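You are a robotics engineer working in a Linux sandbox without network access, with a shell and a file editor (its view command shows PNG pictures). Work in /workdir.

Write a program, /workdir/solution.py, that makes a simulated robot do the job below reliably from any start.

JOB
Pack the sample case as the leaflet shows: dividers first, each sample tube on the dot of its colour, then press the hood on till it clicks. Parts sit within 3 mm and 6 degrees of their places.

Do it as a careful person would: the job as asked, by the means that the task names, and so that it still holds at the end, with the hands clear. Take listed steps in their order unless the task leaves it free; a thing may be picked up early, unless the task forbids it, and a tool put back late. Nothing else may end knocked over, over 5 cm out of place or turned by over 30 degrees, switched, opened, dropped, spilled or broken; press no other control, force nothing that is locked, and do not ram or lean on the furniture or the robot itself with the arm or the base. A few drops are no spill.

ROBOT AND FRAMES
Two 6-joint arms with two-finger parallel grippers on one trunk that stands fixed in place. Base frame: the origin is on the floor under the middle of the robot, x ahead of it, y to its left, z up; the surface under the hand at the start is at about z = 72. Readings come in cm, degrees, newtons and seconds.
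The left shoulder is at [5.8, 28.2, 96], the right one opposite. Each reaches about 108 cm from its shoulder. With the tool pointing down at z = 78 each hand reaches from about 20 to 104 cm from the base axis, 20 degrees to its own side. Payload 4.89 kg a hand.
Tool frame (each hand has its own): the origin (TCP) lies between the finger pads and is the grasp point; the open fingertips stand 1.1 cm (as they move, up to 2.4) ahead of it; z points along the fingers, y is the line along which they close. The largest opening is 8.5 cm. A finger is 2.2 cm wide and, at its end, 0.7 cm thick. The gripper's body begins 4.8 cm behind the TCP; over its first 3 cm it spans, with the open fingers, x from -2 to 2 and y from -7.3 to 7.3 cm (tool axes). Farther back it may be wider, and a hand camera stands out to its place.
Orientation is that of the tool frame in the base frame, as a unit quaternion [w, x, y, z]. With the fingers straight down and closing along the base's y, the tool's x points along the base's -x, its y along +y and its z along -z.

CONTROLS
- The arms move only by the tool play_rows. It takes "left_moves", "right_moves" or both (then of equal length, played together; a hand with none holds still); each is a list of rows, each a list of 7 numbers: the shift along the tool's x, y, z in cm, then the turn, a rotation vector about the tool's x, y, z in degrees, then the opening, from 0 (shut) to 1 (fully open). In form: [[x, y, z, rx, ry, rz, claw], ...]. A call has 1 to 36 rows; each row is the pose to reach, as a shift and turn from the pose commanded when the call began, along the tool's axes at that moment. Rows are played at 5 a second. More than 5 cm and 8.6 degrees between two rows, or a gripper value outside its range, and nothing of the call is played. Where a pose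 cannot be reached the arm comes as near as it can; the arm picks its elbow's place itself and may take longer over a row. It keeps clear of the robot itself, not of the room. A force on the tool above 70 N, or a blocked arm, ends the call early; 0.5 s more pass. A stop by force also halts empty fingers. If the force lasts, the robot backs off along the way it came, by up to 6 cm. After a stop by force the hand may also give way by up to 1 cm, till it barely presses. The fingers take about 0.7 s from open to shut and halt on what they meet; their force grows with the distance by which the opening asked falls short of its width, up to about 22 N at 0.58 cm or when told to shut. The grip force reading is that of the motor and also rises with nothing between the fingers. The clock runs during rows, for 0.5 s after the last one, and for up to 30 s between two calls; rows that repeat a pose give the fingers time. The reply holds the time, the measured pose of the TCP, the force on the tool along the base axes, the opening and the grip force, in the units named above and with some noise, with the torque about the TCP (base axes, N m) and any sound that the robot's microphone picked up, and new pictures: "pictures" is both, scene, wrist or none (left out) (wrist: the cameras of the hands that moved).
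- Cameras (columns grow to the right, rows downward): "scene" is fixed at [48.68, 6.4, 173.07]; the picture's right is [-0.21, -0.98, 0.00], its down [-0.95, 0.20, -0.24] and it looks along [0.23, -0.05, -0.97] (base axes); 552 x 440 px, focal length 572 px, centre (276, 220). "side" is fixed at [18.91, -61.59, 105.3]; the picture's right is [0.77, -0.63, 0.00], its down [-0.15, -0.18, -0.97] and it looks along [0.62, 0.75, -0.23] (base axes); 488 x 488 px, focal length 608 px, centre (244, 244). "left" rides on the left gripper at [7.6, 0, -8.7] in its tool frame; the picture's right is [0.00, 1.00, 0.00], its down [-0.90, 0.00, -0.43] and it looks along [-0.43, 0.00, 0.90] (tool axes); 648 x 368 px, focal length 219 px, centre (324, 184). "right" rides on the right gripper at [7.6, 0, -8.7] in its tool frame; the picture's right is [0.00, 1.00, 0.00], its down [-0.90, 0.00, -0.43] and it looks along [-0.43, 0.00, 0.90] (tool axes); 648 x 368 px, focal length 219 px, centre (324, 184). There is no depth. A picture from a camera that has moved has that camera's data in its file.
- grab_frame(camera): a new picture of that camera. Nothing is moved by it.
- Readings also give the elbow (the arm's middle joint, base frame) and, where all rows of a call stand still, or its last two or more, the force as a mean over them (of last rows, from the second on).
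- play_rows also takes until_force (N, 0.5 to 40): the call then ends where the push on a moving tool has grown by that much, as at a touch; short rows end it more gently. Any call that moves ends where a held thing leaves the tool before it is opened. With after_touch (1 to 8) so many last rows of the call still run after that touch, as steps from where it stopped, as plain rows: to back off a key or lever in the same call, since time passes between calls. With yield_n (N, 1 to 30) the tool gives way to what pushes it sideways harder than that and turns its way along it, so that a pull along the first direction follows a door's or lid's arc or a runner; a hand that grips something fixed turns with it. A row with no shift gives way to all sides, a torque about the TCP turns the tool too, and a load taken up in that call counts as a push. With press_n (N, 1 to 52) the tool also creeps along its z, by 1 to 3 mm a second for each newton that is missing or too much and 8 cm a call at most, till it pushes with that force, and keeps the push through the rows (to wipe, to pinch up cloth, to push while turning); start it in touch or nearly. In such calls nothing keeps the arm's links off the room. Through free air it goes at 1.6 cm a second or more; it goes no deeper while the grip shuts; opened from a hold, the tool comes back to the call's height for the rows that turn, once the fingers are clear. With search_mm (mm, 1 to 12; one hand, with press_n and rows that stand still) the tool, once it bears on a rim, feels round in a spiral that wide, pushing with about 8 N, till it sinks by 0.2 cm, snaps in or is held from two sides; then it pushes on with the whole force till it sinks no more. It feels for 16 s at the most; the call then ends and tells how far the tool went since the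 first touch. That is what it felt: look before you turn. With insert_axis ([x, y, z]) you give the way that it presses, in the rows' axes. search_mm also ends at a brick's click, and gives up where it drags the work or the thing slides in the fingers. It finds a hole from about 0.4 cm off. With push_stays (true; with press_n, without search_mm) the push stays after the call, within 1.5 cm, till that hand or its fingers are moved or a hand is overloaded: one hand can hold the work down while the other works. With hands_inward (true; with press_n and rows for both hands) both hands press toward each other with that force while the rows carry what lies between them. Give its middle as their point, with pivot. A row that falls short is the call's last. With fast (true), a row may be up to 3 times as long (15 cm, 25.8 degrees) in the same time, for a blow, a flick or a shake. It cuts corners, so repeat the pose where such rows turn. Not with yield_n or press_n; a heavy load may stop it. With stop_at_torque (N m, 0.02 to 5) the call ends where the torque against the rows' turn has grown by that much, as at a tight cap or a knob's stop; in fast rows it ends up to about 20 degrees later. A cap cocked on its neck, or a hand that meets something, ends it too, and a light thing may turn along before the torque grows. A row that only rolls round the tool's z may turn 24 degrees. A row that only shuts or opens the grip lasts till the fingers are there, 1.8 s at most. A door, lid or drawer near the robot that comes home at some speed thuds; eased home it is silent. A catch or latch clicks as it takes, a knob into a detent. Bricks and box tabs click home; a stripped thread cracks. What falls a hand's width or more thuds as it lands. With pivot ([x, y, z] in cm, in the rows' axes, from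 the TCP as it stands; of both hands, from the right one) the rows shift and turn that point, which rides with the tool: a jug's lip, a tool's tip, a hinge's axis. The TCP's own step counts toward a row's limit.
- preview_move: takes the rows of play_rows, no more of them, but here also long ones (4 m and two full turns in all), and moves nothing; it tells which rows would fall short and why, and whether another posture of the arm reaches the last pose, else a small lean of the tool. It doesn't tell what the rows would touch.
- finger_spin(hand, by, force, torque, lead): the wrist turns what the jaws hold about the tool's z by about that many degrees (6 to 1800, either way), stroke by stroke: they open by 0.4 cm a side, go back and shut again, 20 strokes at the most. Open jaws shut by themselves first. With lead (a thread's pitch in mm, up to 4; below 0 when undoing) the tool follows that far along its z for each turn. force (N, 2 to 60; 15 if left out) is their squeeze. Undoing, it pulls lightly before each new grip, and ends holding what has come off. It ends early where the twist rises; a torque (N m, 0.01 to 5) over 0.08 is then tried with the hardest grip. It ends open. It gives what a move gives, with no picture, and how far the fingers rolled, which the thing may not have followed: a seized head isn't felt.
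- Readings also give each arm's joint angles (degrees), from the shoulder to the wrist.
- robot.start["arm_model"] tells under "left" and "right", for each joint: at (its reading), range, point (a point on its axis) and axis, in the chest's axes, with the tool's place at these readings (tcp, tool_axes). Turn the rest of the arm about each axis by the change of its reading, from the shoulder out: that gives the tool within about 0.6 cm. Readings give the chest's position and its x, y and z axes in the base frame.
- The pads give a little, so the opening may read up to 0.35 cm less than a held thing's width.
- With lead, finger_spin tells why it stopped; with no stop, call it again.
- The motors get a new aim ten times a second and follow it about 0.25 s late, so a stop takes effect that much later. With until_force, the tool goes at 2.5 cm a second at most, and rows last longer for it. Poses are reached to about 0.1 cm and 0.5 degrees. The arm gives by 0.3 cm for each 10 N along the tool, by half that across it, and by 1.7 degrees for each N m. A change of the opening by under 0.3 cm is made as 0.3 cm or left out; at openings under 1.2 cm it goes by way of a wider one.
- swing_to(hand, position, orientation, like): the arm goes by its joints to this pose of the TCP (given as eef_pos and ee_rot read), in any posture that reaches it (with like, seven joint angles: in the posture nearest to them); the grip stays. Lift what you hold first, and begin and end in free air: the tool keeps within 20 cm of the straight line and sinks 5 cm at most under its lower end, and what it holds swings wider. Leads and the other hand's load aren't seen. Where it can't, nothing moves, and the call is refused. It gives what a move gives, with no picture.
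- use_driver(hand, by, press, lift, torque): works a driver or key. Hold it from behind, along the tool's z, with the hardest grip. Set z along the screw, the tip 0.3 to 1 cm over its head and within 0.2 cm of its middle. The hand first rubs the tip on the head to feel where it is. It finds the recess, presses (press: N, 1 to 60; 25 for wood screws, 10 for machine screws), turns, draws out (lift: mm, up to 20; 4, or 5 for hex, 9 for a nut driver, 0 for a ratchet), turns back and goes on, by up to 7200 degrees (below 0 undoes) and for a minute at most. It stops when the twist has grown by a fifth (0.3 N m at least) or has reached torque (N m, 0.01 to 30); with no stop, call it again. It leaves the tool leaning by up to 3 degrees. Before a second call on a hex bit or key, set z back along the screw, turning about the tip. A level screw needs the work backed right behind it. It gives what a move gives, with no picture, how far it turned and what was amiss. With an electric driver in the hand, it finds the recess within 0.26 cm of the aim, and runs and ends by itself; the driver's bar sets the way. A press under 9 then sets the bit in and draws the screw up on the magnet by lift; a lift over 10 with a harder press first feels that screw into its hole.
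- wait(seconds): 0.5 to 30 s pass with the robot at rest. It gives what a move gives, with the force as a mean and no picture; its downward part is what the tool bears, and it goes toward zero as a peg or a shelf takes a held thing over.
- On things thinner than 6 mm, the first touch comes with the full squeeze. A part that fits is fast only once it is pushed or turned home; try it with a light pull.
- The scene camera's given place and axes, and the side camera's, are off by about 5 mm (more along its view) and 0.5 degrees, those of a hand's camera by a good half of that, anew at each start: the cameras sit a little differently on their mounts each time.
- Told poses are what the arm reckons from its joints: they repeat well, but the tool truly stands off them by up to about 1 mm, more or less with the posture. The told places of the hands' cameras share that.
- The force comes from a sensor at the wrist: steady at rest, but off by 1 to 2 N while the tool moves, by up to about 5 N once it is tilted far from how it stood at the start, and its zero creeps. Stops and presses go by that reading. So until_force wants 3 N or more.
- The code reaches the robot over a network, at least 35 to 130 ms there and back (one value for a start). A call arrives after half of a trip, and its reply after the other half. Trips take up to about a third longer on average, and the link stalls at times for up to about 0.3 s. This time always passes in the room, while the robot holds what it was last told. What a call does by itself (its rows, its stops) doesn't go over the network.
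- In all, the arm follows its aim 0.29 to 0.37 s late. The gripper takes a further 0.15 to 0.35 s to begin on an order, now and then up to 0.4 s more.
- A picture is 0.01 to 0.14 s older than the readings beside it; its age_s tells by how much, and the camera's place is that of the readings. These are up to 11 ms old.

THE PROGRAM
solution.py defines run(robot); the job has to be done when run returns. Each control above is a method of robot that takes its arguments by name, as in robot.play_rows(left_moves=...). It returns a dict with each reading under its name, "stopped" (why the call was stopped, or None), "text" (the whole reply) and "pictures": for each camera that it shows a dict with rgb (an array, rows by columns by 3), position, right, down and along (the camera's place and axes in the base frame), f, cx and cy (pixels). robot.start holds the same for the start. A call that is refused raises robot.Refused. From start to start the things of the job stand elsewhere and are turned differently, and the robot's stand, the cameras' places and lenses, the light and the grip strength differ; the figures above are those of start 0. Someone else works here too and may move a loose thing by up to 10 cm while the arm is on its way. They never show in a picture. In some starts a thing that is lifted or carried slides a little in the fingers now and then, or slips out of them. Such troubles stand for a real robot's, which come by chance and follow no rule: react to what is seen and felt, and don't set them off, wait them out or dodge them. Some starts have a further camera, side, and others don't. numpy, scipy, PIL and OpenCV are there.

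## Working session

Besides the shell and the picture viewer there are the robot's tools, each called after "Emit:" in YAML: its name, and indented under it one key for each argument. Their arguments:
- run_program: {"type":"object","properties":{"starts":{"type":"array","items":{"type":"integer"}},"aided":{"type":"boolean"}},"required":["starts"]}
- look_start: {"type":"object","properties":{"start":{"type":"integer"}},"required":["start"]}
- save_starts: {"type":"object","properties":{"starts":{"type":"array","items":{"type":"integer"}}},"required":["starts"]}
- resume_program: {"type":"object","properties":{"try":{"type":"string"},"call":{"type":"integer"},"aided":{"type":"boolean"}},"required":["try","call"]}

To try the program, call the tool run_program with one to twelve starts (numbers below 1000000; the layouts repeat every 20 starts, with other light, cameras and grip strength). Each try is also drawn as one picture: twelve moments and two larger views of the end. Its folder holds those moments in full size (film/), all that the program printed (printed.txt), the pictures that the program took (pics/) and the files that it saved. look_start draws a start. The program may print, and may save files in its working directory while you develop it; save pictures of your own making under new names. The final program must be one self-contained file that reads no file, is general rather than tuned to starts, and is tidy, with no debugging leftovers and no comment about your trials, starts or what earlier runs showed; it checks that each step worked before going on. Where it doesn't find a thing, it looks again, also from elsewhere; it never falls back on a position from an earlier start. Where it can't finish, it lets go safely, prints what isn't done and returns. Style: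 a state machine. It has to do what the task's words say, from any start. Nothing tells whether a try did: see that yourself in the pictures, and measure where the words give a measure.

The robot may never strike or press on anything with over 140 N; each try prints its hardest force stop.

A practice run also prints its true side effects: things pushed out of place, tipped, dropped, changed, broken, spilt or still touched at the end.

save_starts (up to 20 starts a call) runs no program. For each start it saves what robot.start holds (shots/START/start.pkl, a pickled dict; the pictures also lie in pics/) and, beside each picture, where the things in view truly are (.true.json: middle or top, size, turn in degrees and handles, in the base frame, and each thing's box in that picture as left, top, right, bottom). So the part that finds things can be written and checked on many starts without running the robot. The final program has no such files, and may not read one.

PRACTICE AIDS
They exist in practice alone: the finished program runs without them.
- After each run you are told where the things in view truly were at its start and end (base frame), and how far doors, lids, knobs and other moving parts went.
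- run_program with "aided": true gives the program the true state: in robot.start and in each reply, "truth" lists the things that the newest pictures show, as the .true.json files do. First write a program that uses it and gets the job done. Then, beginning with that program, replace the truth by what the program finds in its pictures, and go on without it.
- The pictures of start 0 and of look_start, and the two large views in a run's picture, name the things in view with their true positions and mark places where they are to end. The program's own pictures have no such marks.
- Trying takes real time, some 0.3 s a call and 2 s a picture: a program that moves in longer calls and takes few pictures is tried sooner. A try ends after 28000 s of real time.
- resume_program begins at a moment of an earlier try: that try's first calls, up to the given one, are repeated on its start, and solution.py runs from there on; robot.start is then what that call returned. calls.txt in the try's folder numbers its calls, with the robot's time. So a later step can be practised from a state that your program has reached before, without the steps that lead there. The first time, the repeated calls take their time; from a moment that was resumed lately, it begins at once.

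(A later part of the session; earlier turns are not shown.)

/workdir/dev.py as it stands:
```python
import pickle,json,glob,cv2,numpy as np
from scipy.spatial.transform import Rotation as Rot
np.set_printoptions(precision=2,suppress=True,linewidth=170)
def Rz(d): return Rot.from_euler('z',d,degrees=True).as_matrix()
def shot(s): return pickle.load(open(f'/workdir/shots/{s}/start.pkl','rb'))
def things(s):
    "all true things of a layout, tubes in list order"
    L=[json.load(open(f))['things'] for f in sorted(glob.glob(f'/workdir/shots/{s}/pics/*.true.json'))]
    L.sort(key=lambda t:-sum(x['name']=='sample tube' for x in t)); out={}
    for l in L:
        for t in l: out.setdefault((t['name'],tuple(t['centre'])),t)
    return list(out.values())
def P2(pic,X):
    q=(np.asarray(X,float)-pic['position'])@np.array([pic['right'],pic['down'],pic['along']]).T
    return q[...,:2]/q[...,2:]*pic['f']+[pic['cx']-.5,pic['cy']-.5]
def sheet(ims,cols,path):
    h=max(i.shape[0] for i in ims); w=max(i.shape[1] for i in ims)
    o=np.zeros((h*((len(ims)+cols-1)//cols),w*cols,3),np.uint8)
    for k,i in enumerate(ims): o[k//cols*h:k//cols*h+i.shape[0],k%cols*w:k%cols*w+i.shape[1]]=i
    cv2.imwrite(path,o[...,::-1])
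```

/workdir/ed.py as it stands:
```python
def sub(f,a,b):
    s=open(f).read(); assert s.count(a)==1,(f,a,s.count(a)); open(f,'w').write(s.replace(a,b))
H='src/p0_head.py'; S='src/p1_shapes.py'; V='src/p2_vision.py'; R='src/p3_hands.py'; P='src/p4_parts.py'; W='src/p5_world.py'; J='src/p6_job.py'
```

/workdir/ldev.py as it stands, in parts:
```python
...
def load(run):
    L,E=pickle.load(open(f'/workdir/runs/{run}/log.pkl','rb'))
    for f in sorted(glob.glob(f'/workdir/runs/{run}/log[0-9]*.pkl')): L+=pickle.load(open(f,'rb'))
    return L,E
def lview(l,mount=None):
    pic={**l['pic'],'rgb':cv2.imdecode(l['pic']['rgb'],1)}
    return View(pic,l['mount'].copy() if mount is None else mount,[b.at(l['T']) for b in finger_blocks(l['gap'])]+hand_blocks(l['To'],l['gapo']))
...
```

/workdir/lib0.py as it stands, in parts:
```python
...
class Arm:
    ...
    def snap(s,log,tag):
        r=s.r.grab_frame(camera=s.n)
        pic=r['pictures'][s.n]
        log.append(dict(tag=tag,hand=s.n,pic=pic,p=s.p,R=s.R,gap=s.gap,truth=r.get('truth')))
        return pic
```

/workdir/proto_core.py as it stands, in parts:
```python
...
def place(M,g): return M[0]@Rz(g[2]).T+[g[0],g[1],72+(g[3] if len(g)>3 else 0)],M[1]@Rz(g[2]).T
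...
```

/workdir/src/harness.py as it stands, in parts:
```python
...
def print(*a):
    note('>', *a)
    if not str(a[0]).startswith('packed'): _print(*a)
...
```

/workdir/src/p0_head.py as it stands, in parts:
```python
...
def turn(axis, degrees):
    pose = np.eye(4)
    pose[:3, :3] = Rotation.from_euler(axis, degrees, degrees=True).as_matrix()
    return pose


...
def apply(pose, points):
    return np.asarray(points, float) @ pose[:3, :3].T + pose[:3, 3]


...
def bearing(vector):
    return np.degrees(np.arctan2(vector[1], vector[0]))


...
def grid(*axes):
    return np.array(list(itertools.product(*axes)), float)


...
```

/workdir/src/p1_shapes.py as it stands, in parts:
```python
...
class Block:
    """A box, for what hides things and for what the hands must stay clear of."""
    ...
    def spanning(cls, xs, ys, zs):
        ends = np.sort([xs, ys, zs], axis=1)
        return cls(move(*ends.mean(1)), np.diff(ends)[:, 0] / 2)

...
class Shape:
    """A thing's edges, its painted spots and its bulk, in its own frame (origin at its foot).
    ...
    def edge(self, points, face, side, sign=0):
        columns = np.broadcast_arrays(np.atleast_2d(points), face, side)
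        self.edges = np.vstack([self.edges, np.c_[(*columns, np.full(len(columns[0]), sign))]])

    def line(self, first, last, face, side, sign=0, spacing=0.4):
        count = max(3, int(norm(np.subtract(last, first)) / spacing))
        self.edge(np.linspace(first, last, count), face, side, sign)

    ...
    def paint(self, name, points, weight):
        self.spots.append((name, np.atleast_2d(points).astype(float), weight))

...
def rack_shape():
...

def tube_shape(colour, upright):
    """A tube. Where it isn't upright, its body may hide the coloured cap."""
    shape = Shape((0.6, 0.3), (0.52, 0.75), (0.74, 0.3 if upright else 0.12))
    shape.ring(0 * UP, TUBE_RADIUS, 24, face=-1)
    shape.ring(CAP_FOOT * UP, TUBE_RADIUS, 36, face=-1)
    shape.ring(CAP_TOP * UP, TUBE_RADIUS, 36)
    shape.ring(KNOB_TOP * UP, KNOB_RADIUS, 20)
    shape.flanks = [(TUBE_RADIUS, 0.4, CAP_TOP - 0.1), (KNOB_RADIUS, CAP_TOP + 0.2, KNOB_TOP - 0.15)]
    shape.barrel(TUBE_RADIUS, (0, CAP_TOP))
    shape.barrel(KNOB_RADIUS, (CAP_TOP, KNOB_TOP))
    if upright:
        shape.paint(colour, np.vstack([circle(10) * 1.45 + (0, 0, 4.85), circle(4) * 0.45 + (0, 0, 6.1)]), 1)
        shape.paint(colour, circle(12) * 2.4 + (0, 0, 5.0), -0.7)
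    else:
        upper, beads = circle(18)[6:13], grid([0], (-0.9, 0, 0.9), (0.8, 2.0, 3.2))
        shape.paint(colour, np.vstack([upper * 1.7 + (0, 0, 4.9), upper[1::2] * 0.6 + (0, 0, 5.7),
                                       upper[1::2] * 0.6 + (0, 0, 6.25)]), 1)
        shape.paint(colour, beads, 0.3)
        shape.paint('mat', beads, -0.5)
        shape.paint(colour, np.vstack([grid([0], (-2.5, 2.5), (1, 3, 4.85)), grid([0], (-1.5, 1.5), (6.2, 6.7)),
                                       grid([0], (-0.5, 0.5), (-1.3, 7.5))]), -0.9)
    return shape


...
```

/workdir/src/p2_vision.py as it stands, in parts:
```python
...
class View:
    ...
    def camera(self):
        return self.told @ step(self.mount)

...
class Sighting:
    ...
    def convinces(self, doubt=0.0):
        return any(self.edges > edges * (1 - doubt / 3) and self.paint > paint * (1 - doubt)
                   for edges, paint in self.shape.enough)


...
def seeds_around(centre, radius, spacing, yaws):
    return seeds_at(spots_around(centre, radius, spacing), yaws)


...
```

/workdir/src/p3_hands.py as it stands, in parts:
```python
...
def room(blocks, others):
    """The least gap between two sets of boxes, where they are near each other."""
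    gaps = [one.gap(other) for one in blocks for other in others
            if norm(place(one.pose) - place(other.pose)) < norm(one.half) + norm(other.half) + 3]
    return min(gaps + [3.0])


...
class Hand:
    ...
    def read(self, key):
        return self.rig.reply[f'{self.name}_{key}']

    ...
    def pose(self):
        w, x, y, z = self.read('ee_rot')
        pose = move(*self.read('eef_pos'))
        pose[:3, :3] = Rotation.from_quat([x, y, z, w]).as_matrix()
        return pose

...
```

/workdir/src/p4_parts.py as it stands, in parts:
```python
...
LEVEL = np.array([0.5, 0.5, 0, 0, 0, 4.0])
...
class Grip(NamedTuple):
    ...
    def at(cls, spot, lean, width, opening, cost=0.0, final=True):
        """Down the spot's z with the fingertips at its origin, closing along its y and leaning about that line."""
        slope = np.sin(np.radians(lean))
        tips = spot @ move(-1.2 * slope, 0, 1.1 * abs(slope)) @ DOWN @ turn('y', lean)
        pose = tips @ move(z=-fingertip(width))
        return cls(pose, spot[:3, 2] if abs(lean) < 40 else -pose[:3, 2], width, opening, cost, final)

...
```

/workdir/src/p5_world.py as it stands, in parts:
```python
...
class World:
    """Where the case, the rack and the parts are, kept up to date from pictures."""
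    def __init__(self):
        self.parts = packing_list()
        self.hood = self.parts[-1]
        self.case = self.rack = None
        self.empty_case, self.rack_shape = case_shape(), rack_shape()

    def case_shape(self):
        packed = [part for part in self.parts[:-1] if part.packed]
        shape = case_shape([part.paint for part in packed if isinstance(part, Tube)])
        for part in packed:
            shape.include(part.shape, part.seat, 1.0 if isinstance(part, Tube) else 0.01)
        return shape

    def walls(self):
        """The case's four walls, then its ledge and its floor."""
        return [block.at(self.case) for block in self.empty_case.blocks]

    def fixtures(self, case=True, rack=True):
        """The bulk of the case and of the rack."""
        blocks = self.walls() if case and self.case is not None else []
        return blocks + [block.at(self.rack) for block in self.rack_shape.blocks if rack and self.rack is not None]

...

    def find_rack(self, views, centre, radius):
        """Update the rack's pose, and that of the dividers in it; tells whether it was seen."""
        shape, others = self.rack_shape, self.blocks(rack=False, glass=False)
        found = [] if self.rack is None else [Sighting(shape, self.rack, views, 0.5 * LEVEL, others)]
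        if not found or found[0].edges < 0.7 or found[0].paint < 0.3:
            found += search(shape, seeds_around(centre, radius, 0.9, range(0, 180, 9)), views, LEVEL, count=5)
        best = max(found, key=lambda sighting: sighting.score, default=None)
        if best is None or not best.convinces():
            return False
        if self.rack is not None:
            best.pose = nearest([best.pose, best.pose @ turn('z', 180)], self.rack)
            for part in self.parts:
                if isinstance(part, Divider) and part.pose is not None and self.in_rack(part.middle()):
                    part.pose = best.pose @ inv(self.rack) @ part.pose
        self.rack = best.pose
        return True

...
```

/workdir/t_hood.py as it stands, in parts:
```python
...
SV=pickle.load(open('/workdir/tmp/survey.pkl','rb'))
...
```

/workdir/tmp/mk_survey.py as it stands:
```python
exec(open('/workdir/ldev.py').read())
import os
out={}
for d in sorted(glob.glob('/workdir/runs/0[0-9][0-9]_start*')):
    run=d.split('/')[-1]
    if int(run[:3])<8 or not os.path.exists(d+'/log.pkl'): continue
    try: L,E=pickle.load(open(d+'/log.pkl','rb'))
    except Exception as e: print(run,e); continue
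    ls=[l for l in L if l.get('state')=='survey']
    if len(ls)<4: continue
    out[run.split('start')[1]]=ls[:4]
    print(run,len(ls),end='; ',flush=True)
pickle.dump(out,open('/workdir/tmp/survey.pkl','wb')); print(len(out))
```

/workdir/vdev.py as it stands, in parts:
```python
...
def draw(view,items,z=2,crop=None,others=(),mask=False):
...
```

Emit:
run_program:
  starts: [160,161,162,163]
  aided: true

```text
start 160: the program ran to its end; ended at 1456 s after 593 calls; force stops 0; side effects: none; picture: runs/047_start160/film.png
truly, at the start (base frame, cm): sample case middle [67.8, -2.0, 73.5], turned -89.0 degrees; long divider middle [66.8, -15.1, 73.7], turned 5.0 degrees; short divider middle [67.6, -24.1, 73.7], turned 5.0 degrees; short divider middle [67.3, -21.1, 73.7], turned 5.0 degrees; short divider middle [67.0, -18.1, 73.7], turned 5.0 degrees; sample tube middle [87.1, 34.1, 75.3], turned 137.0 degrees; sample tube middle [76.9, 18.2, 75.3], turned 85.0 degrees; sample tube middle [62.1, 22.6, 75.3], turned -71.0 degrees; sample tube middle [54.6, 7.6, 75.3], turned -7.0 degrees; sample tube middle [84.8, 15.3, 75.3], turned -40.0 degrees; sample tube middle [58.0, -1.6, 75.3], turned 128.0 degrees; sample tube middle [75.0, 11.7, 75.3], turned -79.0 degrees; sample tube middle [53.3, 13.8, 75.3], turned -34.0 degrees; case hood middle [84.6, -1.9, 76.1], turned -86.0 degrees; thumb nut middle [67.0, 30.7, 72.8], turned 0.0 degrees; divider rack middle [67.2, -19.6, 72.6], turned 5.0 degrees
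truly, at the end (base frame, cm): sample case middle [67.8, -2.0, 73.5], turned -90.0 degrees; long divider middle [67.8, -2.0, 73.7], turned 90.0 degrees; short divider middle [67.8, 2.2, 73.7], turned 0.0 degrees; short divider middle [67.9, -6.2, 73.7], turned 1.0 degrees; short divider middle [67.8, -2.0, 73.7], turned 0.0 degrees; sample tube middle [69.8, 4.3, 75.8], turned -135.0 degrees; sample tube middle [69.9, 0.1, 75.8], turned 144.0 degrees; sample tube middle [69.8, -4.1, 75.8], turned 29.0 degrees; sample tube middle [70.0, -8.3, 75.8], turned 11.0 degrees; sample tube middle [65.6, 4.3, 75.8], turned -172.0 degrees; sample tube middle [65.6, 0.1, 75.8], turned 89.0 degrees; sample tube middle [65.6, -4.1, 75.8], turned 170.0 degrees; sample tube middle [65.7, -8.4, 75.8], turned -77.0 degrees; case hood middle [67.8, -2.0, 77.7], turned -89.0 degrees; divider rack middle [67.2, -19.6, 72.6], turned 5.0 degrees; leaflet middle [102.4, 0.3, 85.3], turned -90.0 degrees
carry black tube: forced drop
carry red tube: forced drop
carry yellow tube: forced drop
carry blue tube: forced drop
carry purple tube: forced drop
carry orange tube: forced drop
carry green tube: forced drop
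carry white tube: forced drop
carry hood: it slipped out of the fingers
carry hood: it slipped out of the fingers
ALL DROPS RECOVERED
calls 593 pics 245 cpu 329 t 1456

start 161: the program ran to its end; ended at 1559 s after 583 calls; force stops 0; side effects: none; picture: runs/047_start161/film.png
truly, at the start (base frame, cm): sample case middle [58.2, 1.4, 73.5], turned 15.0 degrees; long divider middle [63.4, -13.0, 73.7], turned 19.0 degrees; short divider middle [66.3, -21.5, 73.7], turned 19.0 degrees; short divider middle [65.3, -18.7, 73.7], turned 19.0 degrees; short divider middle [64.3, -15.8, 73.7], turned 19.0 degrees; sample tube middle [65.5, 18.9, 75.3], turned -79.0 degrees; sample tube middle [62.7, 25.5, 75.3], turned -119.0 degrees; sample tube middle [84.4, 20.7, 75.3], turned -1.0 degrees; sample tube middle [92.8, 29.9, 75.3], turned -97.0 degrees; sample tube middle [87.5, 35.8, 75.3], turned -24.0 degrees; sample tube middle [77.8, 19.9, 75.3], turned -159.0 degrees; sample tube middle [43.0, 19.9, 75.3], turned -52.0 degrees; sample tube middle [69.8, 28.6, 75.3], turned 1.0 degrees; case hood middle [83.1, 5.7, 76.1], turned -101.0 degrees; divider rack middle [64.8, -17.2, 72.6], turned 19.0 degrees; thumb nut middle [67.0, 35.7, 72.8], turned 0.0 degrees
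truly, at the end (base frame, cm): sample case middle [58.2, 1.4, 73.5], turned 14.0 degrees; long divider middle [58.2, 1.3, 73.7], turned 15.0 degrees; short divider middle [54.2, 0.3, 73.7], turned 105.0 degrees; short divider middle [62.3, 2.4, 73.7], turned 104.0 degrees; short divider middle [58.2, 1.3, 73.7], turned 104.0 degrees; sample tube middle [51.6, 1.8, 75.8], turned 127.0 degrees; sample tube middle [55.7, 2.8, 75.8], turned 108.0 degrees; sample tube middle [59.8, 4.0, 75.8], turned 130.0 degrees; sample tube middle [102.3, 31.4, 73.8], turned 137.0 degrees; sample tube middle [52.7, -2.3, 75.8], turned 91.0 degrees; sample tube middle [56.7, -1.1, 75.8], turned 61.0 degrees; sample tube middle [60.8, 0.0, 75.8], turned -24.0 degrees; sample tube middle [64.9, 0.9, 75.8], turned 89.0 degrees; case hood middle [58.2, 1.4, 77.7], turned 14.0 degrees; divider rack middle [64.8, -17.2, 72.6], turned 19.0 degrees; magnifying glass middle [93.5, -27.8, 72.9], turned -70.0 degrees
carry black tube: forced drop
nudge black tube: it had to be moved clear first
carry red tube: forced drop
carry yellow tube: forced drop
carry blue tube: forced drop
pick blue tube: the fingers met something
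locate blue tube: it is not where it was
locate blue tube: the left hand did not get there: None
seek blue tube: the left hand did not get there: None
locate blue tube: it is not where it was
SKIP blue tube
carry purple tube: forced drop
carry orange tube: forced drop
carry green tube: forced drop
carry white tube: forced drop
hand_over white tube: it slipped out of the fingers
carry hood: forced drop
ALL DROPS RECOVERED
calls 583 pics 255 cpu 451 t 1559

start 162: the program ran to its end; ended at 1529 s after 622 calls; force stops 0; side effects: none; picture: runs/047_start162/film.png
truly, at the start (base frame, cm): sample case middle [63.1, -0.6, 73.5], turned -94.0 degrees; long divider middle [55.7, -16.3, 73.7], turned 2.0 degrees; short divider middle [56.1, -25.2, 73.7], turned 2.0 degrees; short divider middle [56.0, -22.2, 73.7], turned 2.0 degrees; short divider middle [55.8, -19.2, 73.7], turned 2.0 degrees; sample tube middle [60.4, 14.7, 75.3], turned 135.0 degrees; sample tube middle [51.3, 6.3, 75.3], turned 79.0 degrees; sample tube middle [50.6, 30.6, 75.3], turned 34.0 degrees; sample tube middle [59.8, 21.6, 75.3], turned -103.0 degrees; sample tube middle [75.6, 8.3, 75.3], turned 86.0 degrees; sample tube middle [45.9, 20.1, 75.3], turned 180.0 degrees; sample tube middle [76.2, 16.0, 75.3], turned 23.0 degrees; sample tube middle [49.7, -2.8, 75.3], turned 101.0 degrees; case hood middle [77.4, -8.8, 76.1], turned -80.0 degrees; divider rack middle [55.9, -20.7, 72.6], turned 2.0 degrees; magnifying glass middle [88.5, -32.8, 72.9], turned -70.0 degrees
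truly, at the end (base frame, cm): sample case middle [63.1, -0.6, 73.5], turned -94.0 degrees; long divider middle [63.1, -0.6, 73.7], turned 86.0 degrees; short divider middle [63.4, 3.6, 73.7], turned -4.0 degrees; short divider middle [62.8, -4.8, 73.7], turned -4.0 degrees; short divider middle [63.1, -0.6, 73.7], turned -4.0 degrees; sample tube middle [65.7, 5.5, 75.8], turned 38.0 degrees; sample tube middle [65.4, 1.4, 75.8], turned 177.0 degrees; sample tube middle [64.9, -2.9, 75.8], turned 175.0 degrees; sample tube middle [64.7, -7.1, 75.8], turned -150.0 degrees; sample tube middle [61.5, 5.8, 75.8], turned 28.0 degrees; sample tube middle [61.2, 1.6, 75.8], turned -59.0 degrees; sample tube middle [60.8, -2.6, 75.8], turned -76.0 degrees; sample tube middle [60.5, -6.7, 75.8], turned -93.0 degrees; case hood middle [63.1, -0.6, 77.7], turned -94.0 degrees; divider rack middle [55.9, -20.7, 72.6], turned 2.0 degrees; thumb nut middle [62.0, 30.7, 72.8], turned 0.0 degrees
carry black tube: forced drop
carry red tube: forced drop
carry yellow tube: forced drop
carry blue tube: forced drop
carry purple tube: forced drop
carry orange tube: forced drop
carry green tube: forced drop
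carry white tube: forced drop
carry hood: forced drop
carry hood: it slipped out of the fingers
insert hood: the case is not where it was
ALL DROPS RECOVERED
calls 622 pics 256 cpu 313 t 1529

start 163: the program ran to its end; ended at 1392 s after 582 calls; force stops 0; side effects: none; picture: runs/047_start163/film.png
truly, at the start (base frame, cm): sample case middle [68.3, -0.9, 73.5], turned -91.0 degrees; long divider middle [74.3, -13.7, 73.7], turned -7.0 degrees; short divider middle [73.3, -22.7, 73.7], turned -7.0 degrees; short divider middle [73.6, -19.7, 73.7], turned -7.0 degrees; short divider middle [74.0, -16.7, 73.7], turned -7.0 degrees; sample tube middle [77.3, 23.9, 75.3], turned 66.0 degrees; sample tube middle [79.7, 14.8, 75.3], turned -93.0 degrees; sample tube middle [49.0, 24.6, 75.3], turned -51.0 degrees; sample tube middle [56.6, 24.4, 75.3], turned 101.0 degrees; sample tube middle [87.3, 18.8, 75.3], turned -146.0 degrees; sample tube middle [86.9, 35.0, 75.3], turned -177.0 degrees; sample tube middle [56.8, 12.7, 75.3], turned 41.0 degrees; sample tube middle [57.6, 2.1, 75.3], turned -110.0 degrees; case hood middle [82.8, -0.4, 76.1], turned -89.0 degrees; loose plunger middle [79.6, 37.4, 73.5], turned -90.0 degrees; thumb nut middle [67.0, 30.7, 72.8], turned 0.0 degrees
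truly, at the end (base frame, cm): sample case middle [68.3, -0.8, 73.5], turned -91.0 degrees; long divider middle [68.3, -0.8, 73.7], turned 89.0 degrees; short divider middle [68.4, 3.4, 73.7], turned -1.0 degrees; short divider middle [68.2, -5.0, 73.7], turned -1.0 degrees; short divider middle [68.3, -0.8, 73.7], turned -1.0 degrees; sample tube middle [70.5, 5.4, 75.8], turned -83.0 degrees; sample tube middle [70.4, 1.3, 75.8], turned 177.0 degrees; sample tube middle [70.3, -3.0, 75.8], turned -58.0 degrees; sample tube middle [70.2, -7.2, 75.8], turned -67.0 degrees; sample tube middle [66.3, 5.5, 75.8], turned 123.0 degrees; sample tube middle [66.3, 1.3, 75.8], turned 51.0 degrees; sample tube middle [66.1, -2.9, 75.8], turned -69.0 degrees; sample tube middle [66.1, -7.1, 75.8], turned -145.0 degrees; case hood middle [68.3, -0.8, 77.7], turned -91.0 degrees; divider rack middle [73.8, -18.2, 72.6], turned -7.0 degrees; thumb nut middle [67.0, 30.7, 72.8], turned 0.0 degrees
carry black tube: forced drop
carry red tube: forced drop
carry yellow tube: forced drop
carry blue tube: forced drop
carry purple tube: forced drop
carry orange tube: forced drop
carry green tube: forced drop
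carry white tube: forced drop
carry hood: forced drop
ALL DROPS RECOVERED
calls 582 pics 239 cpu 280 t 1392
```

```bash
cd /workdir && cat tmp/fall_div.txt | cut -c1-200; awk '/^SEEK blue/{f=1} f&&/SKIP/{exit} f' runs/047_start161/notes.txt | grep -v "fallen\|^>\|case \[" | cut -c1-230; python - <<'EOF'
exec(open('/workdir/vdev.py').read())
for s in (0,1,2,3,7,8,21):
    print(s,[(t['name'][:8],t['centre'],t['size'],t['yaw'],t['tilt']) for t in things(s) if 'leaflet' in t['name']])
print({t['name']:(t['centre'],t['size']) for t in things(1) if not any(k in t['name'] for k in ('tube','divider','case'))})
EOF
```

```text
128:38 first short  seek [ 0.12 -0.28 -0.1 ] tilt 0/16 0.99+0.88 on_edge | nearest 0.2/fallen/7/0.80+0.49 0.2/fallen/8/0.80+0.48 0.2/fallen/9/0.70+0.51
128:41 first short  locate [ 0.02 -0.28 -0.02] tilt 0/16 0.98+0.94 on_edge | nearest 0.3/lying/0/0.66+0.43 0.3/lying/0/0.66+0.44 0.3/lying/0/0.66+0.44
144:23 long divider seek [ 0.05 -0.07 -0.14] tilt 118/125 0.85+0.93 fallen | nearest 0.0/fallen/57/0.74+0.95 0.0/fallen/125/0.83+0.95 0.1/fallen/58/0.73+0.96
143:42 first short  seek [-8.97  3.43  3.41] tilt 180/39 0.91+0.64 on_edge | nearest 3.1/lying/0/0.39+0.27 3.1/lying/0/0.40+0.22 3.1/lying/0/0.42+0.25
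144:0 long divider seek [ 0.04 -0.09 -0.07] tilt 119/125 0.82+0.95 fallen | nearest 0.1/fallen/59/0.71+0.97 0.1/fallen/59/0.71+0.97 0.1/fallen/60/0.72+0.96
144:3 long divider locate [ 0.02 -0.1  -0.12] tilt 118/125 0.81+0.93 fallen | nearest 0.0/fallen/55/0.75+0.96 0.0/fallen/55/0.75+0.96 0.0/fallen/55/0.75+0.96
145:72 second short locate none | nearest 0.4/fallen/14/0.55+0.57 0.5/fallen/13/0.57+0.58 0.5/fallen/13/0.58+0.59
82 of 89 {'fallen': 19, 'lying': 24, 'standing': 22, 'on_edge': 17} cpu/find 7.4
SEEK blue tube left #292 t=718
  find blue tube [126, 127, 128] True .00+.00 .24+.17 .25+.20 .44+.20 .84+.36 .46+.32 .84+.37 err[ 0.01 -0.01  0.03] tilt 89.9/90 LOOSE
LOCATE blue tube left #295 t=724
  plan ('left', 'cost 26.0 slant 15 width 3.6', False) cpu 0.4
  find blue tube [129, 130, 131] True .00+.00 .21+.05 .31+.24 .24+.35 .76+.55 .53+.57 .54+.53 err[-0.04 -0.03  0.03] tilt 89.9/90 LOOSE
PICK blue tube left #298 t=743
  plan ('left', 'cost 26.0 slant 15 width 3.6', False) cpu 0.2
  refine blue tube [132] True .74+.01 err[-0.04 -0.03  0.03] tilt 89.9/90
   #302 l [100.55  30.39  76.06] F [-1.0, -0.3, 1.1] T [0.08, -0.11, 0.04] gap 4.37 stopped in row 6 (left hand): force was asked; the commanded []
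TROUBLE the fingers met something
RECOVER blue tube left #302 t=762
SEEK blue tube left #303 t=764
  find blue tube [133, 134, 135] True .00+.00 .39+.31 .22+.17 .23+.21 .76+.58 .61+.58 .66+.58 err[ 0.01 -0.02 -0.02] tilt 89.3/90 LOOSE
LOCATE blue tube left #306 t=770
  plan ('left', 'cost 28.6 slant 15 width 3.6', False) cpu 0.6
  find blue tube [136, 137, 138] False .00+.00 .22+.18 .18+.10 .26+.11 .24+.18 .43+.28 .20+.18 
TROUBLE it is not where it was
RECOVER blue tube left #309 t=786
SEEK blue tube left #309 t=786
  find blue tube [139, 140, 141] True .00+.00 .36+.26 .23+.21 .26+.21 .21+.29 .60+.38 .28+.24 err[ 0.03  0.03 -0.02] tilt 89.4/90 LOOSE
LOCATE blue tube left #312 t=807
  plan ('left', 'cost 28.5 slant 15 width 3.6', False) cpu 0.6
TROUBLE the left hand did not get there: None
RECOVER blue tube left #313 t=822
SEEK blue tube left #313 t=822
TROUBLE the left hand did not get there: None
RECOVER blue tube left #314 t=824
SEEK blue tube left #314 t=824
  find blue tube [142, 143, 144, 145, 146, 147] True .40+.03 .40+.23 .37+.23 .39+.17 .42+.16 .43+.42 .42+.33 err[-5.55 19.37 -1.05] tilt 129.9/0 LOOSE
LOCATE blue tube left #322 t=846
  plan ('left', 'cost 21.2 slant 5 width 3.6', False) cpu 0.2
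  find blue tube [148, 149, 150] False .00+.00 .23+.24 .20+.28 .22+.28 .22+.28 .31+.43 .28+.41 
TROUBLE it is not where it was
GIVE_UP blue tube left #325 t=884
SET_DOWN blue tube left #325 t=884
0 []
1 []
2 []
3 []
7 []
8 []
21 []
{'thumb nut': ([67.0, 35.7, 72.8], [2.6, 2.6, 1.6])}
```

```bash
cd /workdir && cat > tmp/x.py <<'EOF'
exec(open('/workdir/ldev.py').read())
L,E=load('047_start161'); S=pickle.load(open('runs/047_start161/snap.pkl','rb'))
D={(t['name'],tuple(t['centre'])):t for l in L for t in l['truth'] or [] if not any(k in t['name'] for k in ('tube','divider','case','loose pl'))}
for t in D.values(): print(t['name'],t['centre'],t['size'],t['yaw'],t.get('tilt'),t.get('foot_top_z'))
for c in (302,312,313,314): a=S[c]['aims'][0]; print(c,place(a),a[:3,2],a[:3,0])
for i in range(129,142): print(i,place(L[i]['T']),L[i]['T'][:3,2])
ims=[lview(L[i]).rgb for i in (127,132,140)]+[cv2.resize(shot(1)['pictures']['scene']['rgb'][:200,:352],None,fx=1.84,fy=1.84)]
sheet(ims,2,'tmp/a.png')
EOF
python tmp/x.py
```

```text
thumb nut [67.0, 35.7, 72.8] [2.6, 2.6, 1.6] 0.0 0 [72.0, 73.6]Traceback (most recent call last):
  File "/workdir/tmp/x.py", line 4, in <module>
    for t in D.values(): print(t['name'],t['centre'],t['size'],t['yaw'],t.get('tilt'),t.get('foot_top_z'))
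                                                     ~^^^^^^^^
KeyError: 'size'
```

View /workdir/tmp/a.png

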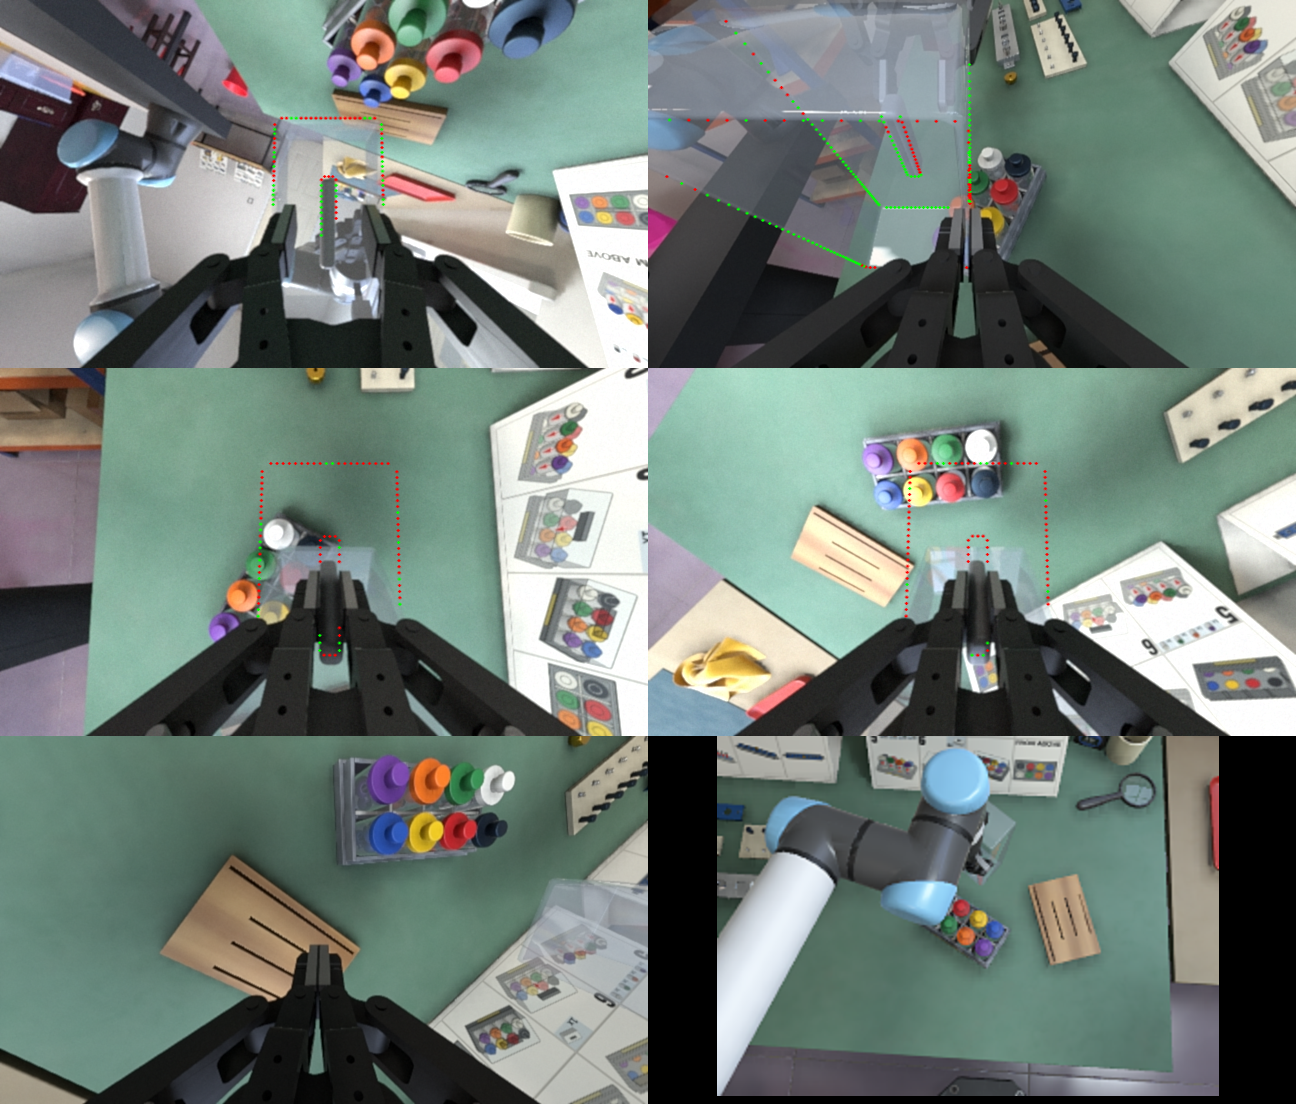

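```bash
cd /workdir && sed -i "s/t\['size'\],t\['yaw'\]/t.get('size'),t.get('yaw')/" tmp/x.py && python tmp/x.py
```

```text
thumb nut [67.0, 35.7, 72.8] [2.6, 2.6, 1.6] 0.0 0 [72.0, 73.6]
duster [65.2, -60.9, 73.7] None None None None
small spring [75.4, 35.3, 73.0] [0.7, 0.7, 1.0] 0.0 0 [72.5, 73.5]
leaflet [102.4, 5.2, 85.3] [42.0, 19.3, 26.5] -90.0 0 [72.0, 98.5]
magnifying glass [93.5, -27.8, 72.9] [19.0, 8.3, 1.8] -70.0 0 [72.0, 73.8]
leaflet [103.3, 57.6, 85.3] [42.0, 19.3, 26.5] -88.0 0 [72.0, 98.5]
leaflet [103.6, 57.8, 85.3] [42.0, 19.3, 26.5] -87.0 0 [72.0, 98.5]
leaflet [103.4, 0.9, 85.3] [42.0, 19.3, 26.5] -90.0 0 [72.0, 98.5]
leaflet [104.5, 58.4, 85.3] [42.0, 19.3, 26.5] -87.0 0 [72.0, 98.5]
leaflet [100.8, 55.8, 85.3] [42.0, 19.3, 26.5] -77.0 0 [72.0, 98.5]
cord lock ball [76.0, 61.8, 73.5] [2.2, 1.8, 2.0] -90.0 0 [72.5, 74.5]
cord lock ball [76.0, 65.4, 73.5] [2.2, 1.8, 2.0] -90.0 0 [72.5, 74.5]
small spring [75.4, 38.9, 73.0] [0.7, 0.7, 1.0] 0.0 0 [72.5, 73.5]
302 [100.55  30.39  76.06] [ 0.2  -0.17 -0.97] [-0.67 -0.74 -0.01]
312 [97.11 23.83 91.02] [ 0.34  0.37 -0.87] [-0.92  0.31 -0.23]
313 [100.56  36.62  86.37] [ 0.35 -0.44 -0.83] [-0.84  0.24 -0.48]
314 [99.   39.86 89.86] [ 0.23 -0.48 -0.84] [-0.89  0.25 -0.39]
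129 [100.53  37.15  85.17] [ 0.35 -0.34 -0.88]
130 [100.35  30.23  86.29] [ 0.35  0.2  -0.91]
131 [99.16 26.63 85.29] [ 0.47  0.38 -0.8 ]
132 [100.15  30.74  78.17] [ 0.19 -0.17 -0.97]
133 [98.59 39.96 91.03] [ 0.25 -0.47 -0.85]
134 [96.02 33.25 92.23] [ 0.39 -0.12 -0.91]
135 [97.06 23.89 91.04] [ 0.34  0.36 -0.87]
136 [100.64  36.39  85.92] [ 0.34 -0.46 -0.82]
137 [98.41 34.09 85.36] [ 0.26 -0.44 -0.86]
138 [96.82 29.96 85.  ] [ 0.41 -0.13 -0.9 ]
139 [98.68 39.93 90.95] [ 0.26 -0.46 -0.85]
140 [96.04 33.23 92.2 ] [ 0.39 -0.12 -0.91]
141 [97.15 23.81 90.98] [ 0.34  0.36 -0.87]
```

View /workdir/tmp/a.png

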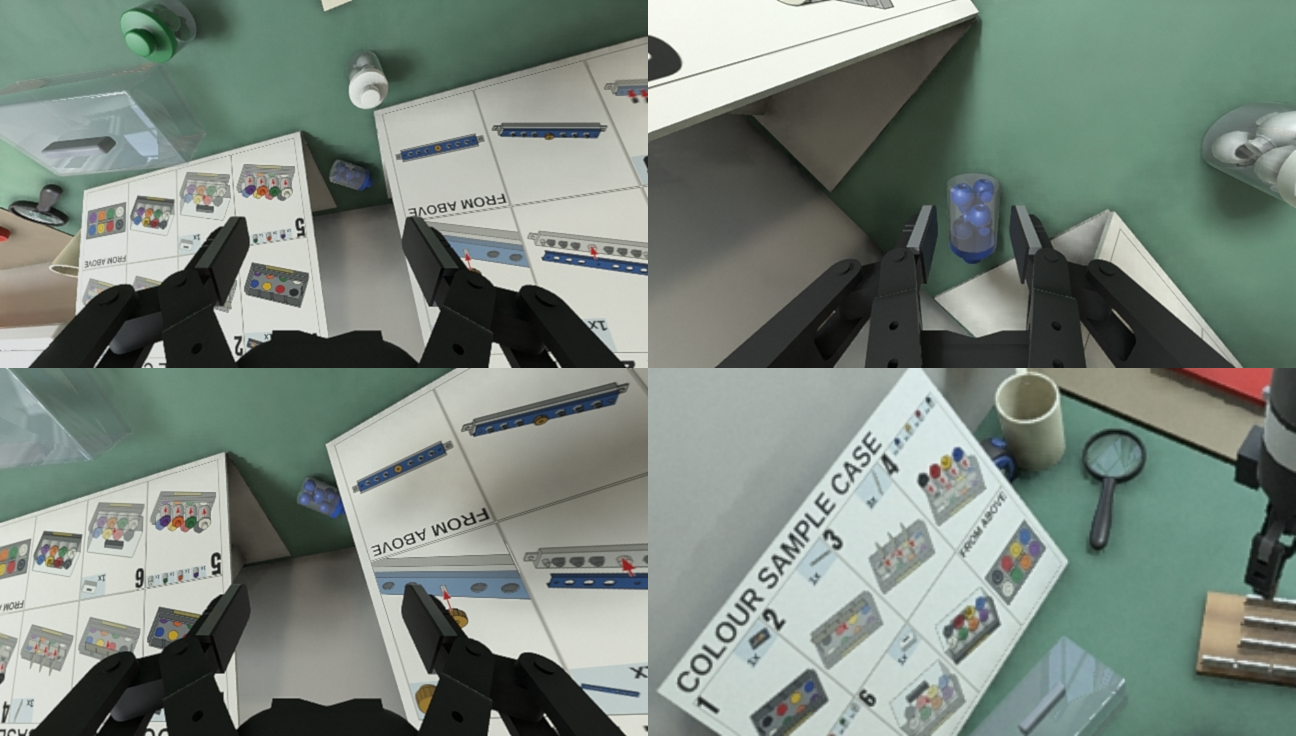

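```bash
cd /workdir && cp -r src old/src_ctx9c && cat > moved.py <<'EOF'
"""moved.py RUNPREFIXES: bystanders whose true place changed during a run"""
exec(open('/workdir/ldev.py').read())
import os
for a in sys.argv[1:]:
  for d in sorted(glob.glob(f'/workdir/runs/{a}*')):
    if not os.path.exists(d+'/log.pkl'): continue
    L,E=load(d.split('/')[-1]); seen={}; out=[]
    for l in L:
        for t in l['truth'] or []:
            if any(k in t['name'] for k in ('tube','divider','case')) and 'rack' not in t['name']: continue
            K=seen.setdefault(t['name'],[]); c=np.array(t['centre']); r=20 if t['name'] in('leaflet','thumb nut','divider rack','magnifying glass') else 1.5
            m=[k for k in K if norm(k-c)<r]
            if not m: K.append(c)
            elif norm(m[0]-c)>.25: out.append('%s %s@%d %s'%(t['name'],l['state'],l['call'],c-m[0])); m[0][:]=c
    print(d[-12:],[tuple(k[:2].tolist()) for k in seen.get('leaflet',[])],out[:6])
EOF
python moved.py 021 023 024 047 | cut -c1-260
```

```text
021_start136 [(91.6, 5.4)] ['divider rack seek@69 [ 0.  -0.6  0. ]', 'divider rack seek@136 [ 0.  -0.4  0. ]']
023_start120 [(102.4, 0.2)] []
023_start121 [(102.4, 5.2)] []
023_start122 [(97.1, 1.4)] []
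023_start123 [(102.4, 0.2)] []
023_start125 [(99.8, 11.2), (102.4, 62.2)] ['divider rack carry@47 [ 0.1 -0.3  0. ]']
023_start127 [(105.4, 6.8)] []
024_start128 [(101.5, 11.8)] []
024_start129 [(110.1, 3.3)] []
024_start140 [(102.4, 0.2)] []
024_start142 [(97.1, 1.4)] ['divider rack carry@135 [ 0.  -0.4  0. ]', 'divider rack seek@174 [ 0.1 -0.3  0. ]']
024_start143 [(102.4, 0.2)] []
024_start144 [(107.4, 10.2)] []
024_start145 [(99.8, 11.2)] []
047_start160 [(102.4, 0.2)] []
047_start161 [(103.4, 0.9), (100.8, 55.8)] ['leaflet seek@304 [0.3 0.2 0. ]', 'leaflet seek@306 [ 1.  -4.3  0. ]', 'leaflet locate@307 [0.9 0.6 0. ]', 'leaflet locate@308 [-3.7 -2.6  0. ]']
047_start162 [(97.1, 1.4)] []
047_start163 [(102.4, 0.2)] []
```

```bash
cd /workdir && python - <<'EOF'
exec(open('ed.py').read())
sub(S,'''def tube_shape(colour, upright):''','''def leaflet_shape():
    """A leaflet on its stand, which leans back along x from its front edge."""
    shape = Shape((0.5, 0.3))
    board, half, length = turn('y', -55), 21.0, 32.0
    rising, _, face = board[:3, :3].T
    shape.line((0, 0.5 - half, 0.1), (0, half - 0.5, 0.1), face, -rising, 1, 0.8)
    for s in (-1, 1):
        shape.line((0, s * half, 0.1), (0, s * half, 0.1) + length * rising, face, (0, s, 0), 0, 0.8)
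    shape.blocks = [Block.spanning((0, length), (-half, half), (-12, 0)).at(board)]
    shape.paint('white', apply(board, grid((1.2, 6, 12, 18), (-20, -14, -7, 0, 7, 14, 20), [0])), 1)
    shape.paint('mat', apply(board, grid((1.2, 4), (-20, -10, 0, 10, 20), [0])), -1)
    shape.paint('mat', np.vstack([grid([-1.2], (-20, -10, 0, 10, 20), [0]), grid((0, 2), (-23, 23), [0])]), 1)
    return shape


def tube_shape(colour, upright):''')
sub(W,'''        self.empty_case, self.rack_shape = case_shape(), rack_shape()
''','''        self.stands = []    # the bulk of the leaflets
        self.empty_case, self.rack_shape = case_shape(), rack_shape()
''')
sub(W,'''        """The bulk of the case and of the rack."""
        blocks = self.walls() if case and self.case is not None else []
''','''        """The bulk of the leaflets, the case and the rack."""
        blocks = self.stands + (self.walls() if case and self.case is not None else [])
''')
sub(W,'''    def find_rack(self, views, centre, radius):''','''    def find_stands(self, views, centre, radius):
        """Note where the leaflets stand; they face the robot."""
        shape, stands = leaflet_shape(), []
        seeds = seeds_around(centre, radius, 1.2, range(-21, 22, 3))
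        for sighting in search(shape, seeds, views, LEVEL * (2, 4, 0, 0, 0, 0.5), count=8, apart=10):
            block = shape.blocks[0].at(sighting.pose)
            if sighting.convinces() and room([block], stands) > -2:
                stands.append(block)
        self.stands = stands

    def find_rack(self, views, centre, radius):''')
EOF
python tmp/mk_survey.py >/dev/null; cat > t_leaf.py <<'EOF'
__name__='x'; exec(open('/workdir/t_hood.py').read())
ims=[]
for k in SV:
    V=[lview(l) for l in SV[k]]; w=World(); centre=np.mean([place(v.camera()) for v in V],0)+(12,0,0); t0=time.process_time()
    F=[]; _s=search
    def search(*a,**kw): o=_s(*a,**kw); F.extend(o); return o
    w.find_stands(V,centre,75); search=_s
    acc=[s for s in F if any(norm(b.pose-s.shape.blocks[0].at(s.pose).pose)<1e-6 for b in w.stands)]
    rej=[s for s in F if room([s.shape.blocks[0].at(s.pose)],w.stands)>-2]
    f=lambda s:'%s %.0f %.2f+%.2f'%(apply(s.pose,(9.65,0,0))[:2].round(1),bearing(s.pose[:,0]),s.edges,s.paint)
    print(k,' | '.join(map(f,acc)),'  REJ',' | '.join(map(f,rej[:1])),'%.0fs'%(time.process_time()-t0),flush=True)
    if k in('161','136'): ims+=[draw(v,[(s.shape,s.pose) for s in acc],1) for v in V[1::2]]
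sheet(ims,2,'tmp/a.png')
EOF
python t_leaf.py
```

```text
136 [91.8  5.5] -0 0.78+0.69 | [92.6 58. ] -0 0.79+0.63   REJ [106.6 -14.7] -15 0.22+0.47 2s
120 [102.7   0.3] -0 0.85+0.58 | [102.8  52.9] -0 0.78+0.60 | [83.7 48.8] -0 0.62+0.43   REJ  1s
121 [102.5   5.5] 0 0.80+0.58 | [102.6  58.2] -0 0.78+0.55 | [83.4 54.2] -0 0.58+0.47   REJ  1s
122 [97.4  1.5] -1 0.78+0.66 | [97.5 52.8] -0 0.75+0.63 | [78.3 48.4] -0 0.63+0.48   REJ  2s
123 [102.6   0.3] -0 0.81+0.69 | [102.6  52.7] 0 0.74+0.58 | [83.5 48.9] -0 0.64+0.48   REJ  2s
125 [102.5  63.5] 0 0.85+0.65 | [100.   11.9] -4 0.80+0.64 | [83.5 54.2] -1 0.51+0.49   REJ  2s
127 [105.7   7. ] 2 0.81+0.64 | [107.8  58.8] -0 0.78+0.64 | [88.6 47. ] -0 0.53+0.48   REJ  2s
128 [101.7  12.2] 2 0.75+0.72 | [102.5  63.4] 0 0.81+0.51 | [83.7 59.7] -0 0.59+0.46   REJ  1s
129 [110.3   3.4] 4 0.86+0.60 | [112.4  53.1] 0 0.81+0.52 | [93.5 49.4] -0 0.69+0.41   REJ  1s
140 [102.7   0.3] 0 0.82+0.58 | [102.7  52.7] 0 0.75+0.60 | [83.5 48.9] -0 0.65+0.46   REJ [115.9 -19. ] -13 0.30+0.40 1s
142 [97.5 53.6] -0 0.80+0.63 | [97.3  1.5] -1 0.79+0.58 | [78.3 49.1] -0 0.66+0.46   REJ  2s
143 [102.5   0.5] -0 0.81+0.67 | [102.5  53.7] 0 0.73+0.62 | [83.4 43.1] -0 0.58+0.40   REJ  2s
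144 [107.8  10.4] -0 0.88+0.69 | [107.9  63.2] -0 0.77+0.52   REJ  1s
145 [102.6  63. ] -0 0.88+0.64 | [99.9 11.4] -4 0.73+0.64 | [83.5 53.9] -1 0.58+0.51   REJ  1s
160 [102.5  52.7] 0 0.75+0.66 | [102.7   0.4] 0 0.81+0.57 | [83.4 48.8] -0 0.65+0.48   REJ  1s
161 [102.6   5.4] 0 0.83+0.61 | [102.6  58.1] -0 0.77+0.59 | [83.6 54.2] -1 0.57+0.49   REJ  1s
162 [97.5  1.5] -1 0.82+0.67 | [97.6 53.1] 0 0.77+0.69 | [78.4 49.1] -0 0.62+0.47   REJ  1s
163 [102.7   0.4] 0 0.83+0.70 | [102.7  53.7] 0 0.80+0.59 | [83.5 48.9] -0 0.64+0.45   REJ  1s
156 [91.8  5.4] -0 0.76+0.64 | [92.6 57.8] -0 0.77+0.58   REJ  2s
156p [91.8  5.4] -0 0.80+0.55 | [92.6 57.3] -0 0.79+0.42   REJ [106.7 -14.6] -13 0.28+0.35 2s
```

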